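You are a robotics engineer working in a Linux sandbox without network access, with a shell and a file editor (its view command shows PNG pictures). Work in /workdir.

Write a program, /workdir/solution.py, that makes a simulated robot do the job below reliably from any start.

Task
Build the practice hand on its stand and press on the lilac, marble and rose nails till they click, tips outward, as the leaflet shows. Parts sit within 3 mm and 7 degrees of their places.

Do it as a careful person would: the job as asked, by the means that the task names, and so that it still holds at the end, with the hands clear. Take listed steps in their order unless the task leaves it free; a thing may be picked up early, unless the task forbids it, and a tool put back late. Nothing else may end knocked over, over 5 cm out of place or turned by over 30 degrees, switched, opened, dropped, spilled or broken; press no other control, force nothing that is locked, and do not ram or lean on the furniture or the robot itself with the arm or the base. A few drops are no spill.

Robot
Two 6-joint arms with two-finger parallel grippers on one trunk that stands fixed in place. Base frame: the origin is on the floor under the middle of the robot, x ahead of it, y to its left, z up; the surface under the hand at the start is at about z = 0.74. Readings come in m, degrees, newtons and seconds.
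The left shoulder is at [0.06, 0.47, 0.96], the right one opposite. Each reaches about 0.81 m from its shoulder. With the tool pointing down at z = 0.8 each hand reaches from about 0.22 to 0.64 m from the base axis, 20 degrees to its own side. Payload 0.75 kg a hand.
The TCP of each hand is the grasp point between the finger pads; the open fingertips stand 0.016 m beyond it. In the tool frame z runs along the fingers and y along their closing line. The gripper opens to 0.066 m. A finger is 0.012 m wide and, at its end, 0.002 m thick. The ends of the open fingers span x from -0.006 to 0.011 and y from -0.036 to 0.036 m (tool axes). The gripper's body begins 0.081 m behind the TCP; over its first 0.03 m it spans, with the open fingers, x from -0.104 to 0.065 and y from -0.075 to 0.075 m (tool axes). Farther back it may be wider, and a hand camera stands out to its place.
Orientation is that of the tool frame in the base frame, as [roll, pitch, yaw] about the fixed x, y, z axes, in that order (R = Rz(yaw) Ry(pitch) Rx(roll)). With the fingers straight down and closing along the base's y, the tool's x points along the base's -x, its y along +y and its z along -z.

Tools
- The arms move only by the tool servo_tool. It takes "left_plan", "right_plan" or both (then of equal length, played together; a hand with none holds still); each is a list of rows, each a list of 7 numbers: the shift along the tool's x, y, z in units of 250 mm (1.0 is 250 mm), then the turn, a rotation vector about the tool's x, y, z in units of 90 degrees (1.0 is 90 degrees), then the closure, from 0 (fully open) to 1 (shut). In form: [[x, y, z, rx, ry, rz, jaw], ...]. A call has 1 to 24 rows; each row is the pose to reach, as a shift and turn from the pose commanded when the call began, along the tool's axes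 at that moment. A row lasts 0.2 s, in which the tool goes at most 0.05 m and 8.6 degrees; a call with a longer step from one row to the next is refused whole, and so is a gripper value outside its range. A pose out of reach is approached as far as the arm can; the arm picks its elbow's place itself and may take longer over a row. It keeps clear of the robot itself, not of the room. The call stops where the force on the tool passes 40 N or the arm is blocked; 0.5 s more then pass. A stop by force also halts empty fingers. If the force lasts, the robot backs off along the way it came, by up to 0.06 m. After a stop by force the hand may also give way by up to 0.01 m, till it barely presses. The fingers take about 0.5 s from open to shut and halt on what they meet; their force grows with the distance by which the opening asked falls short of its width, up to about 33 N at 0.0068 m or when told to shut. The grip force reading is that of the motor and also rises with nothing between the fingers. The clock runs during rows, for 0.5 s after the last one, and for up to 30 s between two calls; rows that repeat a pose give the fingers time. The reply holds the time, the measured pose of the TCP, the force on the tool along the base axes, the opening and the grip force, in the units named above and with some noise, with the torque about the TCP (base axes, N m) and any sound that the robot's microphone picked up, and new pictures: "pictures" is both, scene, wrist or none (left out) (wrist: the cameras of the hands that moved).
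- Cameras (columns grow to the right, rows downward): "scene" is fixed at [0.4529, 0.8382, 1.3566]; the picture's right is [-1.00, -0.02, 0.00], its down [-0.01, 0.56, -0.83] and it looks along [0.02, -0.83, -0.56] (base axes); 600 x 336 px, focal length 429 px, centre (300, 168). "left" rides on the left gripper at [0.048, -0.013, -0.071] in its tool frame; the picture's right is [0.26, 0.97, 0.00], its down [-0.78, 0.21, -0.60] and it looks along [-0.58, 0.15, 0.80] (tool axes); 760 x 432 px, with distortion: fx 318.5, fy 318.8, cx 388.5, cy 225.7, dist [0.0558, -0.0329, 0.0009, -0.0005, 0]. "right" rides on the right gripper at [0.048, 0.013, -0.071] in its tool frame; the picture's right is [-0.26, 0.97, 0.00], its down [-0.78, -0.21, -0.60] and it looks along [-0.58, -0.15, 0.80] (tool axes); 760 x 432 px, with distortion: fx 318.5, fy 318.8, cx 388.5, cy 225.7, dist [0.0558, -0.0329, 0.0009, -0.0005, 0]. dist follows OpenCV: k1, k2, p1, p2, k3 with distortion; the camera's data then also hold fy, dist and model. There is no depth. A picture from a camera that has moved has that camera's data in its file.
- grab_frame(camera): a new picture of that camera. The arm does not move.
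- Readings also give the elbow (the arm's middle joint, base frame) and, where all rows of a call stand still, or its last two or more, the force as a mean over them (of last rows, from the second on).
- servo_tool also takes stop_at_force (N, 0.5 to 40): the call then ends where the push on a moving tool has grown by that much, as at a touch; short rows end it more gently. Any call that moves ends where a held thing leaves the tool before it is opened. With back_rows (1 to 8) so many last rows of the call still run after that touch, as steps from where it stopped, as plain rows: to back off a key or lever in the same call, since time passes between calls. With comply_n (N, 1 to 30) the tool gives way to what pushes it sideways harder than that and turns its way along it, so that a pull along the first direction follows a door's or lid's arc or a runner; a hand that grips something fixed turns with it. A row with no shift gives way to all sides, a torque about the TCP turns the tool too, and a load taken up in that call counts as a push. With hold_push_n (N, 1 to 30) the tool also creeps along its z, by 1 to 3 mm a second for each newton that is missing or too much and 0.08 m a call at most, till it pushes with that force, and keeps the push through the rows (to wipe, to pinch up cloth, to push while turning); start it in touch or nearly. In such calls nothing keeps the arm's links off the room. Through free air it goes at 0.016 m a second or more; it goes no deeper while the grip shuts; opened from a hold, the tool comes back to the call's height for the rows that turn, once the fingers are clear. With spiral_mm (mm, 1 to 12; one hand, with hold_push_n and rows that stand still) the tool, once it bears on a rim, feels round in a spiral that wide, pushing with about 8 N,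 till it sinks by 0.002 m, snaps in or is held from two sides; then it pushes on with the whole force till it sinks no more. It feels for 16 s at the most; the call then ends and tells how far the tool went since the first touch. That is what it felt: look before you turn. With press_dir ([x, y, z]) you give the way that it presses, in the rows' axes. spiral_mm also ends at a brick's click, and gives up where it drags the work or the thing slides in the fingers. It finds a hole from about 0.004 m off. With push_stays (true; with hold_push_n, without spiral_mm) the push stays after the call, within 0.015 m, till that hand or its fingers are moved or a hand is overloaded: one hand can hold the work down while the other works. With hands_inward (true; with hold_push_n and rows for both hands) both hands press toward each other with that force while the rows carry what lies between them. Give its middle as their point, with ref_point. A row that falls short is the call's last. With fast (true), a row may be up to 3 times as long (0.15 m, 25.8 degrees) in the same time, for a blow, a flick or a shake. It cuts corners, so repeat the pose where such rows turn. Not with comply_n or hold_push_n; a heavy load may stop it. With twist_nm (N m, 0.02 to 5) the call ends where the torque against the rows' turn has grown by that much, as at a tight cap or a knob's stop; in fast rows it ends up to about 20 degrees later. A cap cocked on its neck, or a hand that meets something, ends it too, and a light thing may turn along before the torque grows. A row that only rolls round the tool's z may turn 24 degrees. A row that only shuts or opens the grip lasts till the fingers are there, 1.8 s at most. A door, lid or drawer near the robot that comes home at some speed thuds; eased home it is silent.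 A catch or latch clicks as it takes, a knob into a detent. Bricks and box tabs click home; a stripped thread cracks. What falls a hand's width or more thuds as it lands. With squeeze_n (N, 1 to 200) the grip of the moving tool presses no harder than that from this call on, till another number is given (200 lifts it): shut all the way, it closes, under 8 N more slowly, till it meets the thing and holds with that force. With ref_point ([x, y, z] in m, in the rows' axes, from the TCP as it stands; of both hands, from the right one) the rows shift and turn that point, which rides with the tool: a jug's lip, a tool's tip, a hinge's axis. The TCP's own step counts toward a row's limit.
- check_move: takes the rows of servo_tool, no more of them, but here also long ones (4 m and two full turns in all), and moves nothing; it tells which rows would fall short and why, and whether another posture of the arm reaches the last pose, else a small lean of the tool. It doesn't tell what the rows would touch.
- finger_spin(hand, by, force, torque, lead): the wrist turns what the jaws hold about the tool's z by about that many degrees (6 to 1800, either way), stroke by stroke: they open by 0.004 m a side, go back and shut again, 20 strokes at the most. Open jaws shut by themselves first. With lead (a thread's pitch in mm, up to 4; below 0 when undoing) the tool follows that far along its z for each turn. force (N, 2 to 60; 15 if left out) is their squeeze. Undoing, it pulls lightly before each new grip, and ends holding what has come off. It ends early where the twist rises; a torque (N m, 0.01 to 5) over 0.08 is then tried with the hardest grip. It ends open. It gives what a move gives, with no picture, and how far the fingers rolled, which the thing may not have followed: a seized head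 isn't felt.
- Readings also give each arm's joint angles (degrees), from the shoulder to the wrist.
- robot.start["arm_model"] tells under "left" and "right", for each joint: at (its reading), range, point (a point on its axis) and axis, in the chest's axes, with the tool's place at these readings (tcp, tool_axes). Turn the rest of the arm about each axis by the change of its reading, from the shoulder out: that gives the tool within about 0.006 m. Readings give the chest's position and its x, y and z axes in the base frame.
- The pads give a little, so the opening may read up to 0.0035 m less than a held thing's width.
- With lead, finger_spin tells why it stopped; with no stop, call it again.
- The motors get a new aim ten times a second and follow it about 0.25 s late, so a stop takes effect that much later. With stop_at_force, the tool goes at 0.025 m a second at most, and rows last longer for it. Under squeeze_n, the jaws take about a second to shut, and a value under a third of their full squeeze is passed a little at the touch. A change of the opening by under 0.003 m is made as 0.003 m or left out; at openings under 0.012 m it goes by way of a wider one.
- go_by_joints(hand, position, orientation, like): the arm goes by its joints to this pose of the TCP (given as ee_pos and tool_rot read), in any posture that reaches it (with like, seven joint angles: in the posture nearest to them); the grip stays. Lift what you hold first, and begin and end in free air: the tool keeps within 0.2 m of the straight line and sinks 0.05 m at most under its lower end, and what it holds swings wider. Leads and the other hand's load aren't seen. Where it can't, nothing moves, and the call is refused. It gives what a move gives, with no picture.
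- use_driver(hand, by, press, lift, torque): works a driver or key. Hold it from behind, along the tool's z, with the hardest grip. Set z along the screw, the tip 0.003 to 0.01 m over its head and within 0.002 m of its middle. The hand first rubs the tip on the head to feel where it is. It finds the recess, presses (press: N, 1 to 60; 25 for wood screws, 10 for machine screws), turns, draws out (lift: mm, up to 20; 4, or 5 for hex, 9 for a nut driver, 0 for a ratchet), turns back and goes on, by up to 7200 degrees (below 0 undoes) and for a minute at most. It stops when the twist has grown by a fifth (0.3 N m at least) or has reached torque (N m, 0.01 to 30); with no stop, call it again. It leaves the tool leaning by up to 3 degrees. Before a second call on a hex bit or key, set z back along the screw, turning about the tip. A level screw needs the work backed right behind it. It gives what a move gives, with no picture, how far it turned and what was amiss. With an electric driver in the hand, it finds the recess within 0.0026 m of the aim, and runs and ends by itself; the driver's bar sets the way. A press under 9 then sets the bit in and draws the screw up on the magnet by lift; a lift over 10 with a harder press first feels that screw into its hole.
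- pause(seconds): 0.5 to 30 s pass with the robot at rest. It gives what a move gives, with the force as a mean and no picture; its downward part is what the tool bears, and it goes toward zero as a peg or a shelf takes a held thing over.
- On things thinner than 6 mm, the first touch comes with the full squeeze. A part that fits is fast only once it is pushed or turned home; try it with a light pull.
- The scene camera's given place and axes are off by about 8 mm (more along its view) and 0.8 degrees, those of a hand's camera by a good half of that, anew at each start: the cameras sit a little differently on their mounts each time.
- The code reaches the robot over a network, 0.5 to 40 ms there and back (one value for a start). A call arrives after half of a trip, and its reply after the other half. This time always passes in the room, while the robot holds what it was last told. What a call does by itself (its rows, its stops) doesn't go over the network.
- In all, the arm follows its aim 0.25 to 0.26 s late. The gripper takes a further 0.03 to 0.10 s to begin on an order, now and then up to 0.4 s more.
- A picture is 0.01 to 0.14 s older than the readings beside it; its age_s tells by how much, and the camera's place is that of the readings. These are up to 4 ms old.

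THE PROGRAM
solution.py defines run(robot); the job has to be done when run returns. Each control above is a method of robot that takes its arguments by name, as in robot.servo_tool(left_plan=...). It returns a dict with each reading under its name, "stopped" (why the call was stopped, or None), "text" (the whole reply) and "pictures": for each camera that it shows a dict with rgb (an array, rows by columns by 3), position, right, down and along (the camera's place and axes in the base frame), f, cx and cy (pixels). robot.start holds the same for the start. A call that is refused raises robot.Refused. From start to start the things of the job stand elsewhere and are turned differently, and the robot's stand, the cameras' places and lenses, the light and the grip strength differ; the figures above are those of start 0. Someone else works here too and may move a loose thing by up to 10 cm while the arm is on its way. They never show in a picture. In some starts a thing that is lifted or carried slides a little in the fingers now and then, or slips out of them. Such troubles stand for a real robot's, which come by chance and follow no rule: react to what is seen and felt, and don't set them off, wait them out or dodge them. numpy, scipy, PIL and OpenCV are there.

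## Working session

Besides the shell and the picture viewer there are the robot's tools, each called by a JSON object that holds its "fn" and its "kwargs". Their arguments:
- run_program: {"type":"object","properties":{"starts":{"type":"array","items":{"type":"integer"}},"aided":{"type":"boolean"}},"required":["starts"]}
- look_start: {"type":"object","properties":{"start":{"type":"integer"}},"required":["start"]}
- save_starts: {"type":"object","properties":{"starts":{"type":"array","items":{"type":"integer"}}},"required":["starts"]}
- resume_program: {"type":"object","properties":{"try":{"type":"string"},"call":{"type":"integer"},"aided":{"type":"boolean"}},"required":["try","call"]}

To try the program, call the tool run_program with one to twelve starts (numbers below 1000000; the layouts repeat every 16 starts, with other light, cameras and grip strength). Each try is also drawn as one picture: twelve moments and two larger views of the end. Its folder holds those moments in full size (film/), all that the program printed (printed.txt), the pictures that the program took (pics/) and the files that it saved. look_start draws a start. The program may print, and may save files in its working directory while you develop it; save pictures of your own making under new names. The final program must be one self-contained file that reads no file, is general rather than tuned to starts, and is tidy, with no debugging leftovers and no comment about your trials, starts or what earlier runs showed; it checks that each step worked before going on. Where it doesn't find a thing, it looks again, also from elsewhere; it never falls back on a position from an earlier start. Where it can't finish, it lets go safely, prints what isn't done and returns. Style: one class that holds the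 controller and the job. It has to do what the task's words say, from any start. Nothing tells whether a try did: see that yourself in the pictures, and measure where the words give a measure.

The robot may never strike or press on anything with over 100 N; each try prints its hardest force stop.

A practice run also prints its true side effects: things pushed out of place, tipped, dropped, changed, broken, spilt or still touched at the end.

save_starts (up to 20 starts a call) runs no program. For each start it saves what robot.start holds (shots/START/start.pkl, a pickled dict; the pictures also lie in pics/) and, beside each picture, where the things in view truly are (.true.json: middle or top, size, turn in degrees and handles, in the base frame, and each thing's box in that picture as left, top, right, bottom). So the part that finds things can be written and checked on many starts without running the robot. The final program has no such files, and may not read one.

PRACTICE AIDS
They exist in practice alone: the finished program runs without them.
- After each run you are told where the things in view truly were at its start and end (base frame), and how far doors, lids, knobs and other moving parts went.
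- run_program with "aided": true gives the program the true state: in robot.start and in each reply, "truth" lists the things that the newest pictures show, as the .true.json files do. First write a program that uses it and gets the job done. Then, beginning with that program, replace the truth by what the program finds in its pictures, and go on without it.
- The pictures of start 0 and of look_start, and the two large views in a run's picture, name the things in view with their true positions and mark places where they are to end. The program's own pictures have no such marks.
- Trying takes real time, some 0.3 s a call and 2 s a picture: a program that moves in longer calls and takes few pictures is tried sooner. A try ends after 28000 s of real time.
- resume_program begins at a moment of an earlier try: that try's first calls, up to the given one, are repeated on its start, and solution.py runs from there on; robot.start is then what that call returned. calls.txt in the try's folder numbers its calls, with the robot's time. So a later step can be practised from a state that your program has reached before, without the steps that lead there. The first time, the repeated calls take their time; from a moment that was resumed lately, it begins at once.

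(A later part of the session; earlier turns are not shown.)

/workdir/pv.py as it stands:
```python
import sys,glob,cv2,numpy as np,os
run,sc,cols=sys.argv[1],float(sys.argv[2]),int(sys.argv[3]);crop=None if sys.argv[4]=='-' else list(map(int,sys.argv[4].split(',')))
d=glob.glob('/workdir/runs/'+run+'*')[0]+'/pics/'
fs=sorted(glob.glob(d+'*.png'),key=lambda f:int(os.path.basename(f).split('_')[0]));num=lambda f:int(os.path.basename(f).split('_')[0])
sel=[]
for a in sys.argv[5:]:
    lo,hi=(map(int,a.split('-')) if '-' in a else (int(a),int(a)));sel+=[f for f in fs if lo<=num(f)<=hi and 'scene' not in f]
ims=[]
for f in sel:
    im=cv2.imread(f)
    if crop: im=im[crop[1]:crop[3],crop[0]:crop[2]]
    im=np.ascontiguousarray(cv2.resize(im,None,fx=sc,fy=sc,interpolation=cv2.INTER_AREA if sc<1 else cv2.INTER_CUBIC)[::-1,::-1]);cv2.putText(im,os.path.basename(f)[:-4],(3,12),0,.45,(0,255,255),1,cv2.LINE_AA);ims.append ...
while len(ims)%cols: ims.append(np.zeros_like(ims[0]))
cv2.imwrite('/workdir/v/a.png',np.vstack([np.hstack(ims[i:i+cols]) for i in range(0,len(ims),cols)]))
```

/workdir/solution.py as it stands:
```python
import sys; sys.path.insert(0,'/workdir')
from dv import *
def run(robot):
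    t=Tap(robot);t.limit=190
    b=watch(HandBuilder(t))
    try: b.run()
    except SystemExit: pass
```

{"fn": "run_program", "kwargs": {"starts": [262], "aided": true}}

```text
start 262: the program ran to its end; ended at 398 s after 190 calls; force stops 0; side effects: hand ring is still touched; picture: runs/106_start262/film.png
truly, at the start (base frame, m): hand stand middle [0.487, 0.004, 0.759], turned -88.0 degrees; purple cradle bar middle [0.325, 0.189, 0.755], turned 63.0 degrees; practice palm middle [0.485, 0.228, 0.758], turned 16.0 degrees; long practice finger middle [0.482, -0.14, 0.754], turned -90.0 degrees; practice thumb middle [0.496, -0.18, 0.755], turned -90.0 degrees; medium practice finger middle [0.487, -0.22, 0.754], turned -90.0 degrees; short practice finger middle [0.495, -0.26, 0.754], turned -90.0 degrees; medium practice finger middle [0.457, -0.32, 0.754], turned -88.0 degrees; marble nail middle [0.372, -0.14, 0.76], turned -90.0 degrees; lilac nail middle [0.372, -0.18, 0.76], turned -90.0 degrees; rose nail middle [0.372, -0.22, 0.76], turned -90.0 degrees; marble nail middle [0.372, -0.26, 0.76], turned -90.0 degrees; lilac nail middle [0.372, -0.3, 0.76], turned -90.0 degrees; finger board middle [0.445, -0.22, 0.749], turned -90.0 degrees; palm board middle [0.449, 0.218, 0.743], turned -90.0 degrees
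truly, at the end (base frame, m): hand stand middle [0.469, 0.014, 0.759], turned -89.0 degrees; purple cradle bar middle [0.403, 0.023, 0.76], turned -89.0 degrees; practice palm middle [0.496, 0.019, 0.776], turned -89.0 degrees; long practice finger middle [0.4, 0.009, 0.775], turned -83.0 degrees; practice thumb middle [0.496, -0.18, 0.755], turned -90.0 degrees; medium practice finger middle [0.387, -0.029, 0.793], turned -68.0 degrees; short practice finger middle [0.495, -0.26, 0.754], turned -90.0 degrees; medium practice finger middle [0.457, -0.32, 0.754], turned -88.0 degrees; marble nail middle [0.371, -0.14, 0.76], turned -90.0 degrees; lilac nail middle [0.371, -0.18, 0.76], turned -90.0 degrees; rose nail middle [0.371, -0.22, 0.76], turned -90.0 degrees; marble nail middle [0.371, -0.26, 0.76], turned -90.0 degrees; lilac nail middle [0.371, -0.3, 0.76], turned -90.0 degrees; finger board middle [0.445, -0.22, 0.749], turned -90.0 degrees; palm board middle [0.449, 0.218, 0.743], turned -90.0 degrees; leaflet middle [0.789, 0.054, 0.873], turned -80.0 degrees
```

```bash
cd /workdir && grep -v "  press \|>> heard: snap" runs/106*/log.txt | cut -c1-210
```

```text
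  30   68s edge 0.275 stand 6,6,-0|1|t0/0  cradle 3,1,-1|2|t3/6  palm 2,5,-2|1|t1/0  long f 8,5,0|1|t0/0  medium 9,5,0|1|t0/0  medium 10,5,0|0|t0/0  short  9,5,0|1|t0/0  thumb 8,5,0|1|t0/0  marble 9,4,1|-0|t0/0
  30   68s == cradle bar failures 0
  30   69s shift [-30.  20.   0.]
  30   70s grasp stand right cost 11 lean 48 at [492.9   9.9 740. ] 
  33   76s   look r stan:0.67/0.9 crad:0.67/0.2 palm:0.75/0.9 
  35   80s   look r stan:0.79/0.4 crad:0.69/0.5 palm:0.68/1.0 
  44   90s   width 35.9 [-0.8 -0.   0.2 -0.   1.2  0. ]
  45   94s let_go
  48   98s review
  50  102s   look r stan:0.80/1.1 crad:0.54/0.5 palm:0.84/0.7 long:0.84/1.1 thum:0.84/1.1 
  50  103s grasp cradle bar left cost 12 lean 11 at [328.3 189.9 743.5] 
  54  112s   look l stan:0.67/0.1 crad:0.68/1.0 palm:0.67/0.3 
  56  115s   look l crad:0.74/0.6 palm:0.70/0.3 
  63  122s   width 23.2 [-0.3  0.1  0.3  0.1  1.   0. ]
  63  122s present
  65  126s   look l palm:0.87/0.1 crad:0.80/0.5 
  68  137s   look l stan:0.66/0.3 long:0.78/0.3 medi:0.50/0.4 medi:0.70/0.9 shor:0.64/0.4 thum:0.56/0.2 marb:0.82/1.0 marb:0.87/0.7 lila:0.58/1.0 lila:0.75/0.8 rose:0.70/1.0 crad:0.83/0.5  | off [-0.4 -0.5 28.6
  70  142s   look l stan:0.64/0.2 long:0.72/0.3 medi:0.65/0.3 medi:0.78/0.3 marb:0.81/1.0 marb:0.87/0.5 lila:0.74/0.7 rose:0.74/0.9 crad:0.82/0.5  | off [ 1.7  2.3 14.6  0.5 -0.2  0.4]
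  74  149s   aligned  | off [-0.7 -0.3 10.9 -0.1  0.4 -0.1]
  77  155s   aligned  | off [ 0.8  0.   6.7  0.  -0.2  0.2]
  79  160s   look l stan:0.87/0.2 long:0.66/0.3 medi:0.53/0.2 marb:0.87/0.7 lila:0.74/0.8 rose:0.72/1.0 crad:0.81/0.5  | off [-0.8  0.6  0.6  0.5  0.1  0.2]
  86  177s   look l stan:0.85/0.1 long:0.69/0.3 marb:0.87/0.7 lila:0.75/0.9 rose:0.67/1.0 crad:0.81/0.5  | off [-0.4  0.4  0.5  0.3  0.  -0.3]
  86  177s let_go
  91  187s   look l stan:0.83/0.4 crad:0.82/0.6 long:0.65/0.9 medi:0.53/0.6 medi:0.67/0.7 shor:0.71/0.7 thum:0.60/0.7 marb:0.83/1.0 marb:0.86/1.0 lila:0.69/1.0 lila:0.78/1.0 rose:0.73/1.0  | off [-0.5  0.3  0.5
  91  187s == DONE cradle bar [-0.   0.2  0.   0.   0.2 -0.5]
  91  187s == palm failures 0
  91  188s shift [0. 0. 0.]
  91  188s grasp palm left cost 20 lean 32 at [481.1 231.2 744.6] 
  93  193s   look l stan:0.88/0.0 palm:0.76/1.0 
  95  197s   look l palm:0.78/0.7 
 100  204s   width 56.699999999999996 [ 0.1 -0.1 -0.  -0.1 -0.   0. ]
 100  204s present
 102  208s   look l palm:0.76/0.2 
 104  217s   look l stan:0.86/0.2 palm:0.79/0.2  | off [-0.3 -0.6 33.3 -0.6  0.1  0. ]
 106  222s   look l stan:0.79/0.2 palm:0.81/0.2  | off [ 0.9  1.7 24.   0.  -0.7 -0.2]
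 114  236s   aligned  | off [-0.2 -0.1 16.9 -0.6 -0.3 -0. ]
 117  242s   aligned  | off [-0.2 -0.2 11.4 -0.4 -0.7  0.8]
 119  247s   look l stan:0.85/0.2 palm:0.75/0.2  | off [ 0.1 -0.5 10.9  0.4  0.1 -1.2]
 121  251s   look l stan:0.85/0.2 palm:0.75/0.2  | off [ 1.3  1.3 18.7  0.3 -0.7  0. ]
 122  253s   aligned  | off [ 0.1  0.1 17.2 -0.9 -0.9 -0.4]
 126  261s   aligned  | off [-0.7 -0.5 10.8 -0.2  0.1 -0. ]
 128  266s   look l stan:0.78/0.2 palm:0.74/0.2  | off [-0.9 -0.5 10.2 -0.1  0.  -0.5]
 130  274s   look l stan:0.81/0.2 palm:0.79/0.2  | off [-0.8 -0.7  2.1  0.3 -0.2  0.2]
 132  280s   look l stan:0.78/0.2 palm:0.80/0.2  | off [-1.1 -0.7  0.3 -0.7 -0.5 -0. ]
 132  280s let_go
 136  288s   look l stan:0.70/0.2 palm:0.77/0.7  | off [ 0.5  0.2 -1.5 -0.2 -1.4 -0.3]
 136  288s == DONE palm [ 0.  -0.  -0.2  0.1 -0.1 -0.1]
 136  288s == middle finger failures 0
 136  290s identify long finger
 140  301s   look r stan:0.85/0.0 palm:0.80/0.1 long:0.84/1.0 medi:0.84/0.6 medi:0.86/1.0 shor:0.87/0.4 thum:0.86/1.1 marb:0.88/0.5 lila:0.88/0.9 
 142  306s   look r stan:0.82/0.2 palm:0.77/1.0 long:0.79/1.0 medi:0.87/0.7 shor:0.81/0.2 thum:0.86/1.1 marb:0.82/1.0 
 142  306s   is long finger True
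 142  310s grasp long finger right cost 1 lean 16 at [ 521.1 -134.6  754.1] 
 144  318s   look r palm:0.80/0.1 long:0.81/1.0 medi:0.84/0.5 medi:0.86/0.7 shor:0.83/0.6 thum:0.84/1.1 
 146  322s   look r long:0.86/0.8 medi:0.82/0.7 medi:0.78/0.1 shor:0.81/0.8 thum:0.83/0.9 
 152  328s   width 15.4 [ 0.  -0.7 -0.3  0.7 -0.1 -0. ]
 152  328s present
 154  332s   look r medi:0.81/0.9 shor:0.81/0.8 thum:0.82/0.6 long:0.84/0.6 
 156  339s   look r stan:0.83/0.2 crad:0.73/0.5 palm:0.72/0.2 medi:0.71/0.4 marb:0.86/0.5 long:0.84/0.5  | off [  0.7 -26.5  17.1   0.2  -0.   -0.2]
 158  344s   look r stan:0.87/0.2 crad:0.78/0.5 palm:0.71/0.2 medi:0.86/0.1 long:0.82/0.6  | off [ -0.8 -21.9   5.5   0.1   0.5   0.3]
 161  352s   aligned  | off [  0.1 -19.5   0.3   0.6   0.2   0.5]
 163  359s   aligned  | off [ -0.5 -15.9  -0.   -0.2  -0.1   0.5]
 165  364s   look r stan:0.83/0.2 crad:0.71/0.5 palm:0.64/0.2 thum:0.57/0.2 long:0.79/0.5  | off [ 1.4 -7.3  0.5  1.3  0.4 -0.6]
 167  371s   look r stan:0.85/0.2 crad:0.73/0.7 palm:0.67/0.2 thum:0.73/0.3 long:0.82/0.4  | off [-0.5 -1.   2.1  0.2  0.  -0.4]
 169  377s   look r stan:0.83/0.2 crad:0.67/0.6 palm:0.68/0.2 thum:0.74/0.3 long:0.83/0.4  | off [-0.4 -0.8 -0.1  0.7  0.2 -0.4]
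 169  377s let_go
 174  384s   look r stan:0.85/0.5 crad:0.78/0.9 palm:0.76/0.9 long:0.87/0.5 medi:0.66/0.5 shor:0.76/0.3 thum:0.78/0.6  | off [-0.4 -1.3 -0.   0.8  0.5 -0.3]
 174  384s == DONE middle finger [-0.3 -1.3 -0.1  0.1  0.2 -0.4]
 174  384s == index finger failures 0
 174  389s identify medium finger
 176  395s   look r medi:0.87/1.0 medi:0.85/0.9 shor:0.86/1.1 thum:0.82/1.1 
 176  396s   is medium finger True
 176  400s grasp medium finger right cost 1 lean 8 at [ 521.7 -215.2  753.9] 
 178  407s   look r medi:0.87/1.0 medi:0.86/0.9 shor:0.86/1.1 thum:0.83/1.0 
 180  410s   look r medi:0.86/0.9 medi:0.85/0.7 shor:0.83/0.9 thum:0.76/0.9 
 187  419s   width 15.4 [ 0.   0.2  0.4  0.5 -0.1  0. ]
 187  419s present
 189  423s   look r medi:0.85/0.6 shor:0.82/0.6 thum:0.71/0.6 medi:0.84/0.8 
 191  429s set_aside
 191  430s put_down [318.8 -38.5 745. ]
```

```bash
cd /workdir && cp -r src src_v18 && cp job.py solution.py && python -c "import solution" && diff solution_v17.py solution.py | grep '^>' | cut -c1-170; grep -c "^class " solution.py; grep -n "^class " solution.py
```

```text
> def blank(rgb):
>     """Where a picture is overexposed in all three colours."""
>     return rgb.min(2) > 248
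> 
> 
> def spread_highlights(rgb):
>     """Darkens an overexposed picture and draws apart its brightest levels."""
>     return np.interp(rgb, (0, 228, 253, 255), (0, 183, 253, 255)).astype(np.float32)
> 
> 
> def camera_tint(rgb, dazzled):
>     """The camera's colour cast, judged by the wooden table top, which is the yellowest thing in sight, or else by the dark jaws."""
>     if dazzled:
>         jaws = light < np.percentile(light, 20)
>         return np.median(u[jaws]) - 0.1, np.median(v[jaws]) + 0.04
> def develop(picture, tint, dazzled):
>     rgb = spread_highlights(picture['rgb']) if dazzled else picture['rgb']
>     light, u, v = colours(rgb)
>     rgb = cv2.GaussianBlur(rgb.astype(np.float32), (0, 0), 0.7)
>     return Bag(rgb=rgb, maps=maps, grades=grades, glare=glare, blank=cv2.erode(np.float32(blank(rgb) & dazzled), np.ones((5, 5))),
>                     # no edge can be expected where the picture is blank
>                     telling = max(1 - float(sample(view.blank, rim.pixels[None]).mean()), 0.35)
>                     pull[k], hits[k] = weighted @ (offset + rim.J @ start[k]), weight.mean() / telling
> GLARE_COST = 6
>                    q=None, aim=None, jaw=0.0, push=0, load=None, tint=None, dazzled=False)
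>         if arm.tint is None:
>             arm.dazzled = bool(blank(picture['rgb']).mean() > 0.2)
>             arm.tint = camera_tint(picture['rgb'], arm.dazzled)
>         view = develop(picture, arm.tint, arm.dazzled)
>         return np.array([[self.strain(arm, T @ grip.T, self.least_opening(thing, grip), obstacles, own) + GLARE_COST * arm.dazzled
>                           for grip in grips] for arm in self.arms])
>             cost = press.cost + min(change, 2) + 3 * self.used[arm.name, id(press)] + GLARE_COST * arm.dazzled
>         """Looks down at a place, with the given arm or the nearer one, unless its camera is dazzled."""
>         first = arm or (self.left if target[1] > 0 else self.right)
>         arms = [arm] if arm and not arm.dazzled else (first, self.other(first))
>         for arm in sorted(arms, key=lambda arm: arm.dazzled):
2
733:class Setback(Exception):
737:class HandBuilder:
```

{"fn": "run_program", "kwargs": {"starts": [262,265,267,269,271,272,274,276,278,282,284], "aided": false}}

```text
start 262: the program ran to its end; ended at 1831 s after 959 calls; force stops 0; side effects: none; picture: runs/107_start262/film.png
truly, at the start (base frame, m): hand stand middle [0.487, 0.004, 0.759], turned -88.0 degrees; purple cradle bar middle [0.325, 0.189, 0.755], turned 63.0 degrees; practice palm middle [0.485, 0.228, 0.758], turned 16.0 degrees; long practice finger middle [0.482, -0.14, 0.754], turned -90.0 degrees; practice thumb middle [0.496, -0.18, 0.755], turned -90.0 degrees; medium practice finger middle [0.487, -0.22, 0.754], turned -90.0 degrees; short practice finger middle [0.495, -0.26, 0.754], turned -90.0 degrees; medium practice finger middle [0.457, -0.32, 0.754], turned -88.0 degrees; marble nail middle [0.372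, -0.14, 0.76], turned -90.0 degrees; lilac nail middle [0.372, -0.18, 0.76], turned -90.0 degrees; rose nail middle [0.372, -0.22, 0.76], turned -90.0 degrees; marble nail middle [0.372, -0.26, 0.76], turned -90.0 degrees; lilac nail middle [0.372, -0.3, 0.76], turned -90.0 degrees; finger board middle [0.445, -0.22, 0.749], turned -90.0 degrees; palm board middle [0.449, 0.218, 0.743], turned -90.0 degrees
truly, at the end (base frame, m): hand stand middle [0.491, 0.015, 0.759], turned -91.0 degrees; purple cradle bar middle [0.426, 0.026, 0.76], turned -91.0 degrees; practice palm middle [0.519, 0.018, 0.776], turned -91.0 degrees; long practice finger middle [0.42, 0.011, 0.775], turned -85.0 degrees; practice thumb middle [0.488, -0.037, 0.775], turned -40.0 degrees; medium practice finger middle [0.433, -0.016, 0.775], turned -71.0 degrees; short practice finger middle [0.441, 0.063, 0.775], turned -111.0 degrees; medium practice finger middle [0.425, 0.04, 0.775], turned -98.0 degrees; marble nail middle [0.374, 0.007, 0.78], turned -85.0 degrees; lilac nail middle [0.393, -0.029, 0.78], turned -73.0 degrees; rose nail middle [0.467, -0.063, 0.78], turned -39.0 degrees; marble nail middle [0.384, 0.045, 0.78], turned -99.0 degrees; lilac nail middle [0.41, 0.075, 0.781], turned -107.0 degrees; palm board middle [0.449, 0.218, 0.743], turned -90.0 degrees; finger board middle [0.445, -0.22, 0.749], turned -90.0 degrees
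index finger: the index finger does not sit in its place
ring finger: the ring finger did not go in
little finger: the little finger does not sit in its place
thumb nail: the thumb nail does not sit in its place
The hand is built and all five nails have clicked.

start 265: the program ran to its end; ended at 1455 s after 742 calls; force stops 0; side effects: none; picture: runs/107_start265/film.png
truly, at the start (base frame, m): hand stand middle [0.499, 0.011, 0.759], turned -82.0 degrees; purple cradle bar middle [0.334, 0.222, 0.756], turned -131.0 degrees; practice palm middle [0.502, 0.222, 0.758], turned 3.0 degrees; long practice finger middle [0.482, -0.14, 0.754], turned -90.0 degrees; practice thumb middle [0.496, -0.18, 0.755], turned -90.0 degrees; medium practice finger middle [0.58, -0.246, 0.748], turned 31.0 degrees; short practice finger middle [0.495, -0.26, 0.754], turned -90.0 degrees; medium practice finger middle [0.487, -0.3, 0.754], turned -90.0 degrees; marble nail middle [0.372, -0.14, 0.76], turned -90.0 degrees; lilac nail middle [0.372, -0.18, 0.76], turned -90.0 degrees; rose nail middle [0.372, -0.22, 0.76], turned -90.0 degrees; marble nail middle [0.372, -0.26, 0.76], turned -90.0 degrees; lilac nail middle [0.372, -0.3, 0.76], turned -90.0 degrees; finger board middle [0.445, -0.22, 0.749], turned -90.0 degrees; palm board middle [0.425, 0.225, 0.743], turned -97.0 degrees
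truly, at the end (base frame, m): hand stand middle [0.469, 0.033, 0.759], turned -81.0 degrees; purple cradle bar middle [0.402, 0.033, 0.76], turned -81.0 degrees; practice palm middle [0.496, 0.042, 0.776], turned -81.0 degrees; long practice finger middle [0.4, 0.018, 0.775], turned -75.0 degrees; practice thumb middle [0.474, -0.018, 0.775], turned -31.0 degrees; medium practice finger middle [0.401, 0.047, 0.775], turned -87.0 degrees; short practice finger middle [0.412, 0.074, 0.775], turned -103.0 degrees; medium practice finger middle [0.416, -0.007, 0.775], turned -61.0 degrees; marble nail middle [0.355, 0.006, 0.78], turned -75.0 degrees; lilac nail middle [0.379, -0.027, 0.78], turned -62.0 degrees; rose nail middle [0.457, -0.047, 0.78], turned -30.0 degrees; marble nail middle [0.359, 0.045, 0.78], turned -87.0 degrees; lilac nail middle [0.379, 0.082, 0.781], turned -102.0 degrees; palm board middle [0.425, 0.225, 0.743], turned -97.0 degrees; finger board middle [0.445, -0.22, 0.749], turned -90.0 degrees
The hand is built and all five nails have clicked.

start 267: the program ran to its end; ended at 1582 s after 796 calls; force stops 0; side effects: none; picture: runs/107_start267/film.png
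truly, at the start (base frame, m): hand stand middle [0.519, 0.012, 0.759], turned -95.0 degrees; purple cradle bar middle [0.327, 0.221, 0.756], turned 72.0 degrees; practice palm middle [0.487, 0.257, 0.758], turned 125.0 degrees; long practice finger middle [0.583, -0.231, 0.748], turned -30.0 degrees; practice thumb middle [0.473, -0.125, 0.755], turned -72.0 degrees; medium practice finger middle [0.487, -0.22, 0.754], turned -90.0 degrees; short practice finger middle [0.495, -0.26, 0.754], turned -90.0 degrees; medium practice finger middle [0.461, -0.34, 0.751], turned -125.0 degrees; marble nail middle [0.372, -0.14, 0.76], turned -90.0 degrees; lilac nail middle [0.372, -0.18, 0.76], turned -90.0 degrees; rose nail middle [0.372, -0.22, 0.76], turned -90.0 degrees; marble nail middle [0.372, -0.26, 0.76], turned -90.0 degrees; lilac nail middle [0.372, -0.3, 0.76], turned -90.0 degrees; finger board middle [0.445, -0.22, 0.749], turned -90.0 degrees; palm board middle [0.413, 0.238, 0.743], turned -81.0 degrees; leaflet middle [0.768, 0.011, 0.873], turned -97.0 degrees
truly, at the end (base frame, m): hand stand middle [0.465, 0.038, 0.759], turned -95.0 degrees; purple cradle bar middle [0.4, 0.054, 0.76], turned -95.0 degrees; practice palm middle [0.492, 0.04, 0.776], turned -95.0 degrees; long practice finger middle [0.394, 0.04, 0.775], turned -89.0 degrees; practice thumb middle [0.458, -0.013, 0.775], turned -43.0 degrees; medium practice finger middle [0.403, 0.013, 0.775], turned -76.0 degrees; short practice finger middle [0.418, 0.091, 0.775], turned -115.0 degrees; medium practice finger middle [0.402, 0.068, 0.775], turned -102.0 degrees; marble nail middle [0.347, 0.039, 0.78], turned -89.0 degrees; lilac nail middle [0.362, 0.003, 0.78], turned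 -76.0 degrees; rose nail middle [0.435, -0.037, 0.78], turned -44.0 degrees; marble nail middle [0.361, 0.077, 0.78], turned -101.0 degrees; lilac nail middle [0.387, 0.105, 0.781], turned -115.0 degrees; palm board middle [0.413, 0.238, 0.743], turned -81.0 degrees; finger board middle [0.445, -0.22, 0.749], turned -90.0 degrees
The hand is built and all five nails have clicked.

start 269: the program ran to its end; ended at 1538 s after 772 calls; force stops 0; side effects: none; picture: runs/107_start269/film.png
truly, at the start (base frame, m): hand stand middle [0.488, 0.0, 0.759], turned -94.0 degrees; purple cradle bar middle [0.349, 0.245, 0.756], turned -165.0 degrees; practice palm middle [0.516, 0.219, 0.758], turned 4.0 degrees; long practice finger middle [0.482, -0.14, 0.754], turned -90.0 degrees; practice thumb middle [0.496, -0.18, 0.755], turned -90.0 degrees; medium practice finger middle [0.444, -0.234, 0.754], turned -118.0 degrees; short practice finger middle [0.581, -0.29, 0.748], turned 37.0 degrees; medium practice finger middle [0.467, -0.316, 0.754], turned -96.0 degrees; marble nail middle [0.372, -0.14, 0.76], turned -90.0 degrees; lilac nail middle [0.372, -0.18, 0.76], turned -90.0 degrees; rose nail middle [0.372, -0.22, 0.76], turned -90.0 degrees; marble nail middle [0.372, -0.26, 0.76], turned -90.0 degrees; lilac nail middle [0.372, -0.3, 0.76], turned -90.0 degrees; finger board middle [0.445, -0.22, 0.749], turned -90.0 degrees; palm board middle [0.465, 0.251, 0.743], turned -88.0 degrees
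truly, at the end (base frame, m): hand stand middle [0.456, 0.036, 0.759], turned -95.0 degrees; purple cradle bar middle [0.392, 0.053, 0.76], turned -96.0 degrees; practice palm middle [0.484, 0.038, 0.776], turned -95.0 degrees; long practice finger middle [0.385, 0.038, 0.775], turned -89.0 degrees; practice thumb middle [0.449, -0.015, 0.775], turned -44.0 degrees; medium practice finger middle [0.395, 0.011, 0.775], turned -76.0 degrees; short practice finger middle [0.409, 0.09, 0.775], turned -115.0 degrees; medium practice finger middle [0.394, 0.067, 0.775], turned -103.0 degrees; marble nail middle [0.338, 0.037, 0.78], turned -92.0 degrees; lilac nail middle [0.354, 0.001, 0.78], turned -76.0 degrees; rose nail middle [0.426, -0.039, 0.78], turned -44.0 degrees; marble nail middle [0.353, 0.076, 0.78], turned -102.0 degrees; lilac nail middle [0.378, 0.104, 0.781], turned -115.0 degrees; finger board middle [0.445, -0.22, 0.749], turned -90.0 degrees; palm board middle [0.465, 0.251, 0.743], turned -88.0 degrees
The hand is built and all five nails have clicked.

start 271: the program ran to its end; ended at 1601 s after 787 calls; force stops 0; side effects: none; picture: runs/107_start271/film.png
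truly, at the start (base frame, m): hand stand middle [0.479, 0.081, 0.759], turned -93.0 degrees; purple cradle bar middle [0.37, 0.303, 0.756], turned -90.0 degrees; practice palm middle [0.482, 0.302, 0.758], turned -90.0 degrees; long practice finger middle [0.482, -0.09, 0.754], turned -90.0 degrees; practice thumb middle [0.496, -0.13, 0.755], turned -90.0 degrees; medium practice finger middle [0.487, -0.17, 0.754], turned -90.0 degrees; short practice finger middle [0.588, -0.223, 0.748], turned -57.0 degrees; medium practice finger middle [0.487, -0.25, 0.754], turned -90.0 degrees; marble nail middle [0.372, -0.09, 0.76], turned -90.0 degrees; lilac nail middle [0.372, -0.13, 0.76], turned -90.0 degrees; rose nail middle [0.372, -0.17, 0.76], turned -90.0 degrees; marble nail middle [0.372, -0.21, 0.76], turned -90.0 degrees; lilac nail middle [0.372, -0.25, 0.76], turned -90.0 degrees; palm board middle [0.448, 0.303, 0.743], turned -90.0 degrees; finger board middle [0.445, -0.17, 0.749], turned -90.0 degrees; leaflet middle [0.752, 0.121, 0.873], turned -82.0 degrees
truly, at the end (base frame, m): hand stand middle [0.479, 0.082, 0.759], turned -93.0 degrees; purple cradle bar middle [0.414, 0.095, 0.76], turned -93.0 degrees; practice palm middle [0.507, 0.085, 0.776], turned -93.0 degrees; long practice finger middle [0.409, 0.08, 0.775], turned -85.0 degrees; practice thumb middle [0.474, 0.03, 0.775], turned -41.0 degrees; medium practice finger middle [0.418, 0.053, 0.775], turned -73.0 degrees; short practice finger middle [0.431, 0.134, 0.775], turned -115.0 degrees; medium practice finger middle [0.416, 0.11, 0.775], turned -101.0 degrees; marble nail middle [0.363, 0.076, 0.78], turned -84.0 degrees; lilac nail middle [0.378, 0.041, 0.78], turned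 -72.0 degrees; rose nail middle [0.452, 0.006, 0.78], turned -42.0 degrees; marble nail middle [0.375, 0.117, 0.78], turned -101.0 degrees; lilac nail middle [0.401, 0.148, 0.781], turned -113.0 degrees; palm board middle [0.448, 0.303, 0.743], turned -90.0 degrees; finger board middle [0.445, -0.17, 0.749], turned -90.0 degrees
The hand is built and all five nails have clicked.

start 272: the program ran to its end; ended at 1584 s after 797 calls; force stops 0; side effects: none; picture: runs/107_start272/film.png
truly, at the start (base frame, m): hand stand middle [0.452, 0.057, 0.759], turned -85.0 degrees; purple cradle bar middle [0.325, 0.247, 0.756], turned 74.0 degrees; practice palm middle [0.491, 0.302, 0.758], turned -57.0 degrees; long practice finger middle [0.432, -0.09, 0.754], turned -90.0 degrees; practice thumb middle [0.446, -0.13, 0.755], turned -90.0 degrees; medium practice finger middle [0.437, -0.17, 0.754], turned -90.0 degrees; short practice finger middle [0.445, -0.21, 0.754], turned -90.0 degrees; medium practice finger middle [0.402, -0.284, 0.748], turned 91.0 degrees; marble nail middle [0.322, -0.09, 0.76], turned -90.0 degrees; lilac nail middle [0.322, -0.13, 0.76], turned -90.0 degrees; rose nail middle [0.322, -0.17, 0.76], turned -90.0 degrees; marble nail middle [0.322, -0.21, 0.76], turned -90.0 degrees; lilac nail middle [0.322, -0.25, 0.76], turned -90.0 degrees; finger board middle [0.395, -0.17, 0.749], turned -90.0 degrees; palm board middle [0.416, 0.277, 0.743], turned -89.0 degrees
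truly, at the end (base frame, m): hand stand middle [0.453, 0.057, 0.759], turned -84.0 degrees; purple cradle bar middle [0.386, 0.06, 0.76], turned -85.0 degrees; practice palm middle [0.48, 0.065, 0.776], turned -84.0 degrees; long practice finger middle [0.384, 0.045, 0.775], turned -76.0 degrees; practice thumb middle [0.456, 0.006, 0.775], turned -33.0 degrees; medium practice finger middle [0.398, 0.021, 0.775], turned -64.0 degrees; short practice finger middle [0.397, 0.102, 0.775], turned -106.0 degrees; medium practice finger middle [0.386, 0.074, 0.775], turned -89.0 degrees; marble nail middle [0.339, 0.034, 0.78], turned -78.0 degrees; lilac nail middle [0.361, 0.002, 0.78], turned -64.0 degrees; rose nail middle [0.438, -0.022, 0.78], turned -34.0 degrees; marble nail middle [0.344, 0.073, 0.78], turned -89.0 degrees; lilac nail middle [0.365, 0.111, 0.781], turned -104.0 degrees; palm board middle [0.416, 0.277, 0.743], turned -89.0 degrees; finger board middle [0.395, -0.17, 0.749], turned -90.0 degrees
palm: the palm slipped out
index nail: the index nail does not sit in its place
The hand is built and all five nails have clicked.

start 274: the program ran to its end; ended at 2110 s after 1039 calls; force stops 0; side effects: none; picture: runs/107_start274/film.png
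truly, at the start (base frame, m): hand stand middle [0.55, 0.071, 0.759], turned -92.0 degrees; purple cradle bar middle [0.384, 0.28, 0.753], turned -105.0 degrees; practice palm middle [0.539, 0.275, 0.758], turned 76.0 degrees; long practice finger middle [0.517, -0.045, 0.748], turned 148.0 degrees; practice thumb middle [0.546, -0.13, 0.755], turned -90.0 degrees; medium practice finger middle [0.537, -0.17, 0.754], turned -90.0 degrees; short practice finger middle [0.652, -0.221, 0.748], turned 4.0 degrees; medium practice finger middle [0.524, -0.209, 0.754], turned -77.0 degrees; marble nail middle [0.422, -0.09, 0.76], turned -90.0 degrees; lilac nail middle [0.422, -0.13, 0.76], turned -90.0 degrees; rose nail middle [0.422, -0.17, 0.76], turned -90.0 degrees; marble nail middle [0.422, -0.21, 0.76], turned -90.0 degrees; lilac nail middle [0.422, -0.25, 0.76], turned -90.0 degrees; finger board middle [0.495, -0.17, 0.749], turned -90.0 degrees; palm board middle [0.52, 0.303, 0.743], turned -108.0 degrees
truly, at the end (base frame, m): hand stand middle [0.508, 0.095, 0.759], turned -92.0 degrees; purple cradle bar middle [0.443, 0.106, 0.76], turned -92.0 degrees; practice palm middle [0.536, 0.098, 0.776], turned -92.0 degrees; long practice finger middle [0.438, 0.092, 0.775], turned -85.0 degrees; practice thumb middle [0.504, 0.043, 0.775], turned -40.0 degrees; medium practice finger middle [0.45, 0.066, 0.775], turned -71.0 degrees; short practice finger middle [0.458, 0.145, 0.775], turned -111.0 degrees; medium practice finger middle [0.444, 0.121, 0.775], turned -98.0 degrees; marble nail middle [0.392, 0.088, 0.78], turned -86.0 degrees; lilac nail middle [0.41, 0.052, 0.78], turned -72.0 degrees; rose nail middle [0.482, 0.018, 0.78], turned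 -40.0 degrees; marble nail middle [0.403, 0.127, 0.78], turned -97.0 degrees; lilac nail middle [0.427, 0.157, 0.781], turned -113.0 degrees; palm board middle [0.52, 0.303, 0.743], turned -108.0 degrees; finger board middle [0.495, -0.17, 0.749], turned -90.0 degrees
cradle bar: the cradle bar is not where it was
cradle bar: the cradle bar did not go in
cradle bar: the stand is not where it was
palm: the palm could not be gripped as it lay
middle finger: the long finger is not where it was
index nail: the index nail does not sit in its place
The hand is built and all five nails have clicked.

start 276: the program ran to its end; ended at 1204 s after 498 calls; force stops 0; side effects: none; picture: runs/107_start276/film.png
truly, at the start (base frame, m): hand stand middle [0.533, 0.052, 0.759], turned -87.0 degrees; purple cradle bar middle [0.383, 0.266, 0.754], turned 125.0 degrees; practice palm middle [0.591, 0.284, 0.758], turned 144.0 degrees; long practice finger middle [0.501, -0.07, 0.754], turned -90.0 degrees; practice thumb middle [0.546, -0.13, 0.755], turned -90.0 degrees; medium practice finger middle [0.627, -0.169, 0.749], turned 83.0 degrees; short practice finger middle [0.545, -0.21, 0.754], turned -90.0 degrees; medium practice finger middle [0.54, -0.302, 0.748], turned -118.0 degrees; marble nail middle [0.422, -0.09, 0.76], turned -90.0 degrees; lilac nail middle [0.422, -0.13, 0.76], turned -90.0 degrees; rose nail middle [0.422, -0.17, 0.76], turned -90.0 degrees; marble nail middle [0.422, -0.21, 0.76], turned -90.0 degrees; lilac nail middle [0.422, -0.25, 0.76], turned -90.0 degrees; finger board middle [0.495, -0.17, 0.749], turned -90.0 degrees
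truly, at the end (base frame, m): hand stand middle [0.5, 0.099, 0.759], turned -88.0 degrees; purple cradle bar middle [0.434, 0.107, 0.76], turned -88.0 degrees; practice palm middle [0.527, 0.104, 0.776], turned -88.0 degrees; long practice finger middle [0.43, 0.093, 0.775], turned -83.0 degrees; practice thumb middle [0.468, 0.03, 0.76], turned -37.0 degrees; medium practice finger middle [0.434, 0.121, 0.775], turned -95.0 degrees; short practice finger middle [0.447, 0.146, 0.775], turned -109.0 degrees; medium practice finger middle [0.442, 0.066, 0.775], turned -68.0 degrees; marble nail middle [0.421, -0.09, 0.76], turned -90.0 degrees; lilac nail middle [0.421, -0.13, 0.76], turned -90.0 degrees; rose nail middle [0.421, -0.17, 0.76], turned -90.0 degrees; marble nail middle [0.421, -0.21, 0.76], turned -90.0 degrees; lilac nail middle [0.421, -0.25, 0.76], turned -90.0 degrees; palm board middle [0.511, 0.281, 0.743], turned -87.0 degrees; finger board middle [0.495, -0.17, 0.749], turned -90.0 degrees
thumb: the thumb slipped out
thumb: the thumb slipped out
no thumb is to be seen
Not done: thumb, middle nail, ring nail, index nail, little nail, thumb nail

start 278: the program ran to its end; ended at 1608 s after 730 calls; force stops 0; side effects: hand nail index on the floor; picture: runs/107_start278/film.png
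truly, at the start (base frame, m): hand stand middle [0.487, 0.004, 0.759], turned -88.0 degrees; purple cradle bar middle [0.325, 0.189, 0.755], turned 63.0 degrees; practice palm middle [0.485, 0.228, 0.758], turned 16.0 degrees; long practice finger middle [0.482, -0.14, 0.754], turned -90.0 degrees; practice thumb middle [0.496, -0.18, 0.755], turned -90.0 degrees; medium practice finger middle [0.487, -0.22, 0.754], turned -90.0 degrees; short practice finger middle [0.495, -0.26, 0.754], turned -90.0 degrees; medium practice finger middle [0.457, -0.32, 0.754], turned -88.0 degrees; marble nail middle [0.372, -0.14, 0.76], turned -90.0 degrees; lilac nail middle [0.372, -0.18, 0.76], turned -90.0 degrees; rose nail middle [0.372, -0.22, 0.76], turned -90.0 degrees; marble nail middle [0.372, -0.26, 0.76], turned -90.0 degrees; lilac nail middle [0.372, -0.3, 0.76], turned -90.0 degrees; finger board middle [0.445, -0.22, 0.749], turned -90.0 degrees; palm board middle [0.449, 0.218, 0.743], turned -90.0 degrees
truly, at the end (base frame, m): hand stand middle [0.46, 0.027, 0.759], turned -86.0 degrees; purple cradle bar middle [0.394, 0.033, 0.76], turned -87.0 degrees; practice palm middle [0.487, 0.033, 0.776], turned -87.0 degrees; long practice finger middle [0.39, 0.019, 0.775], turned -81.0 degrees; practice thumb middle [0.461, -0.025, 0.775], turned -34.0 degrees; medium practice finger middle [0.403, -0.007, 0.775], turned -67.0 degrees; marble nail middle [0.344, 0.012, 0.78], turned -81.0 degrees; rose nail middle [0.372, -0.22, 0.76], turned -90.0 degrees; lilac nail middle [0.364, -0.023, 0.78], turned -67.0 degrees; palm board middle [0.449, 0.218, 0.743], turned -90.0 degrees; finger board middle [0.445, -0.22, 0.749], turned -90.0 degrees
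index nail: the index nail does not sit in its place
index nail: the lilac nail is not where it was
no lilac nail is to be seen
Not done: little nail, thumb nail

start 282: the program ran to its end; ended at 1482 s after 737 calls; force stops 0; side effects: none; picture: runs/107_start282/film.png
truly, at the start (base frame, m): hand stand middle [0.443, 0.072, 0.759], turned -90.0 degrees; purple cradle bar middle [0.283, 0.195, 0.754], turned 81.0 degrees; practice palm middle [0.467, 0.245, 0.758], turned 2.0 degrees; long practice finger middle [0.409, -0.076, 0.754], turned -110.0 degrees; practice thumb middle [0.446, -0.13, 0.755], turned -90.0 degrees; medium practice finger middle [0.44, -0.172, 0.754], turned 93.0 degrees; short practice finger middle [0.445, -0.21, 0.754], turned -90.0 degrees; medium practice finger middle [0.437, -0.25, 0.754], turned -90.0 degrees; marble nail middle [0.322, -0.09, 0.76], turned -90.0 degrees; lilac nail middle [0.322, -0.13, 0.76], turned -90.0 degrees; rose nail middle [0.322, -0.17, 0.76], turned -90.0 degrees; marble nail middle [0.322, -0.21, 0.76], turned -90.0 degrees; lilac nail middle [0.322, -0.25, 0.76], turned -90.0 degrees; finger board middle [0.395, -0.17, 0.749], turned -90.0 degrees; palm board middle [0.41, 0.275, 0.743], turned -90.0 degrees
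truly, at the end (base frame, m): hand stand middle [0.444, 0.071, 0.759], turned -89.0 degrees; purple cradle bar middle [0.378, 0.079, 0.76], turned -89.0 degrees; practice palm middle [0.471, 0.076, 0.776], turned -89.0 degrees; long practice finger middle [0.374, 0.066, 0.775], turned -83.0 degrees; practice thumb middle [0.441, 0.019, 0.775], turned -39.0 degrees; medium practice finger middle [0.386, 0.038, 0.775], turned -67.0 degrees; short practice finger middle [0.392, 0.119, 0.775], turned -110.0 degrees; medium practice finger middle [0.379, 0.094, 0.775], turned -96.0 degrees; marble nail middle [0.327, 0.06, 0.78], turned -84.0 degrees; lilac nail middle [0.347, 0.021, 0.78], turned -69.0 degrees; rose nail middle [0.421, -0.007, 0.78], turned -39.0 degrees; marble nail middle [0.337, 0.099, 0.78], turned -95.0 degrees; lilac nail middle [0.361, 0.13, 0.781], turned -111.0 degrees; palm board middle [0.41, 0.275, 0.743], turned -90.0 degrees; finger board middle [0.395, -0.17, 0.749], turned -90.0 degrees
The hand is built and all five nails have clicked.

start 284: the program ran to its end; ended at 1496 s after 724 calls; force stops 0; side effects: none; picture: runs/107_start284/film.png
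truly, at the start (base frame, m): hand stand middle [0.522, 0.018, 0.759], turned 86.0 degrees; purple cradle bar middle [0.352, 0.161, 0.756], turned 8.0 degrees; practice palm middle [0.508, 0.237, 0.758], turned -86.0 degrees; long practice finger middle [0.411, -0.179, 0.754], turned -1.0 degrees; practice thumb middle [0.541, -0.145, 0.755], turned -123.0 degrees; medium practice finger middle [0.487, -0.22, 0.754], turned -90.0 degrees; short practice finger middle [0.495, -0.26, 0.754], turned -90.0 degrees; medium practice finger middle [0.442, -0.357, 0.748], turned 71.0 degrees; marble nail middle [0.372, -0.14, 0.76], turned -90.0 degrees; lilac nail middle [0.372, -0.18, 0.76], turned -90.0 degrees; rose nail middle [0.372, -0.22, 0.76], turned -90.0 degrees; marble nail middle [0.372, -0.26, 0.76], turned -90.0 degrees; lilac nail middle [0.372, -0.3, 0.76], turned -90.0 degrees; finger board middle [0.445, -0.22, 0.749], turned -90.0 degrees; palm board middle [0.441, 0.219, 0.743], turned -87.0 degrees
truly, at the end (base frame, m): hand stand middle [0.37, -0.03, 0.759], turned 90.0 degrees; purple cradle bar middle [0.436, -0.04, 0.76], turned 91.0 degrees; practice palm middle [0.342, -0.034, 0.776], turned 90.0 degrees; long practice finger middle [0.439, -0.025, 0.775], turned 96.0 degrees; practice thumb middle [0.372, 0.023, 0.775], turned 143.0 degrees; medium practice finger middle [0.428, 0.002, 0.775], turned 111.0 degrees; short practice finger middle [0.42, -0.079, 0.775], turned 67.0 degrees; medium practice finger middle [0.435, -0.055, 0.775], turned 81.0 degrees; marble nail middle [0.486, -0.02, 0.78], turned 99.0 degrees; lilac nail middle [0.452, -0.092, 0.781], turned 69.0 degrees; rose nail middle [0.392, 0.049, 0.78], turned 141.0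 degrees; marble nail middle [0.476, -0.062, 0.78], turned 79.0 degrees; lilac nail middle [0.467, 0.018, 0.78], turned 109.0 degrees; finger board middle [0.444, -0.225, 0.749], turned -90.0 degrees; palm board middle [0.441, 0.219, 0.743], turned -87.0 degrees
The hand is built and all five nails have clicked.
```

View /workdir/runs/107_start276/film.png

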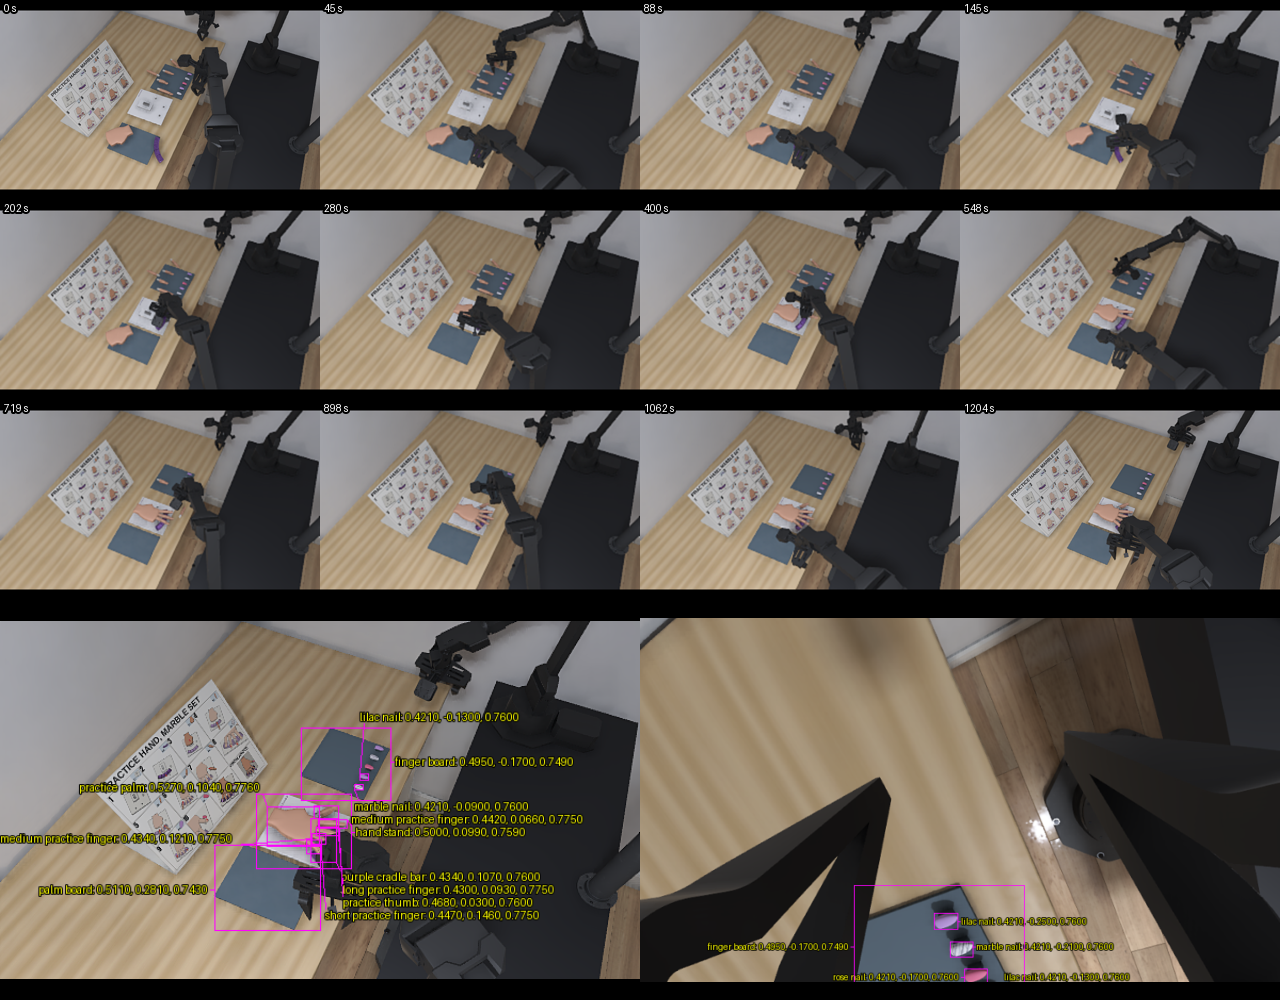

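```bash
cd /workdir && for s in 276 278; do ls runs/107_start$s/pics | grep png | sed 's/.png//;s/_left/l/;s/_right/r/' | sort -n | awk -v s=$s '($1+0>(s==276?300:540))' | tr '\n' ' '; echo; echo; done; python pv.py 107_start276 0.36 5 - 335-440; cp v/a.png v/b.png; python pv.py 107_start278 0.36 5 - 560-665
```

```text
309r 314l 316l 318l 327l 329l 331l 336l 338l 344l 347r 349r 351r 366r 371l 375l 377l 384l 387l 389l 394l 396l 402l 405r 407r 421l 425r 427r 437r 440r 442r 448l 450l 452l 455l 459l 461l 466r 469l 471l 475r 478l 481r 484l 487r 489r 493l 496r 499l 501l 503r 505r 507r 509l 511l 515r 518l 520l 523r 526l 529r 533l 536r 538r 541l 544r 547l 550l 552r 554r 556r 

557r 559r 569r 571r 573r 579r 585r 588r 592l 595r 599l 603r 606r 608r 610r 612r 615r 617r 626r 629r 632r 634r 640r 643r 646l 660r 680r 682r 684r 688l 692r 695l 698r 702l 704l 707r 710l 714r 716r 719l 722r 725l 727r 729l 732r 735l 738r 742l 745r 748l 751r 754l 756l 759r 763l 766r 768r 771l 774r 778l 781r 783l 786r 790l 793r 
```

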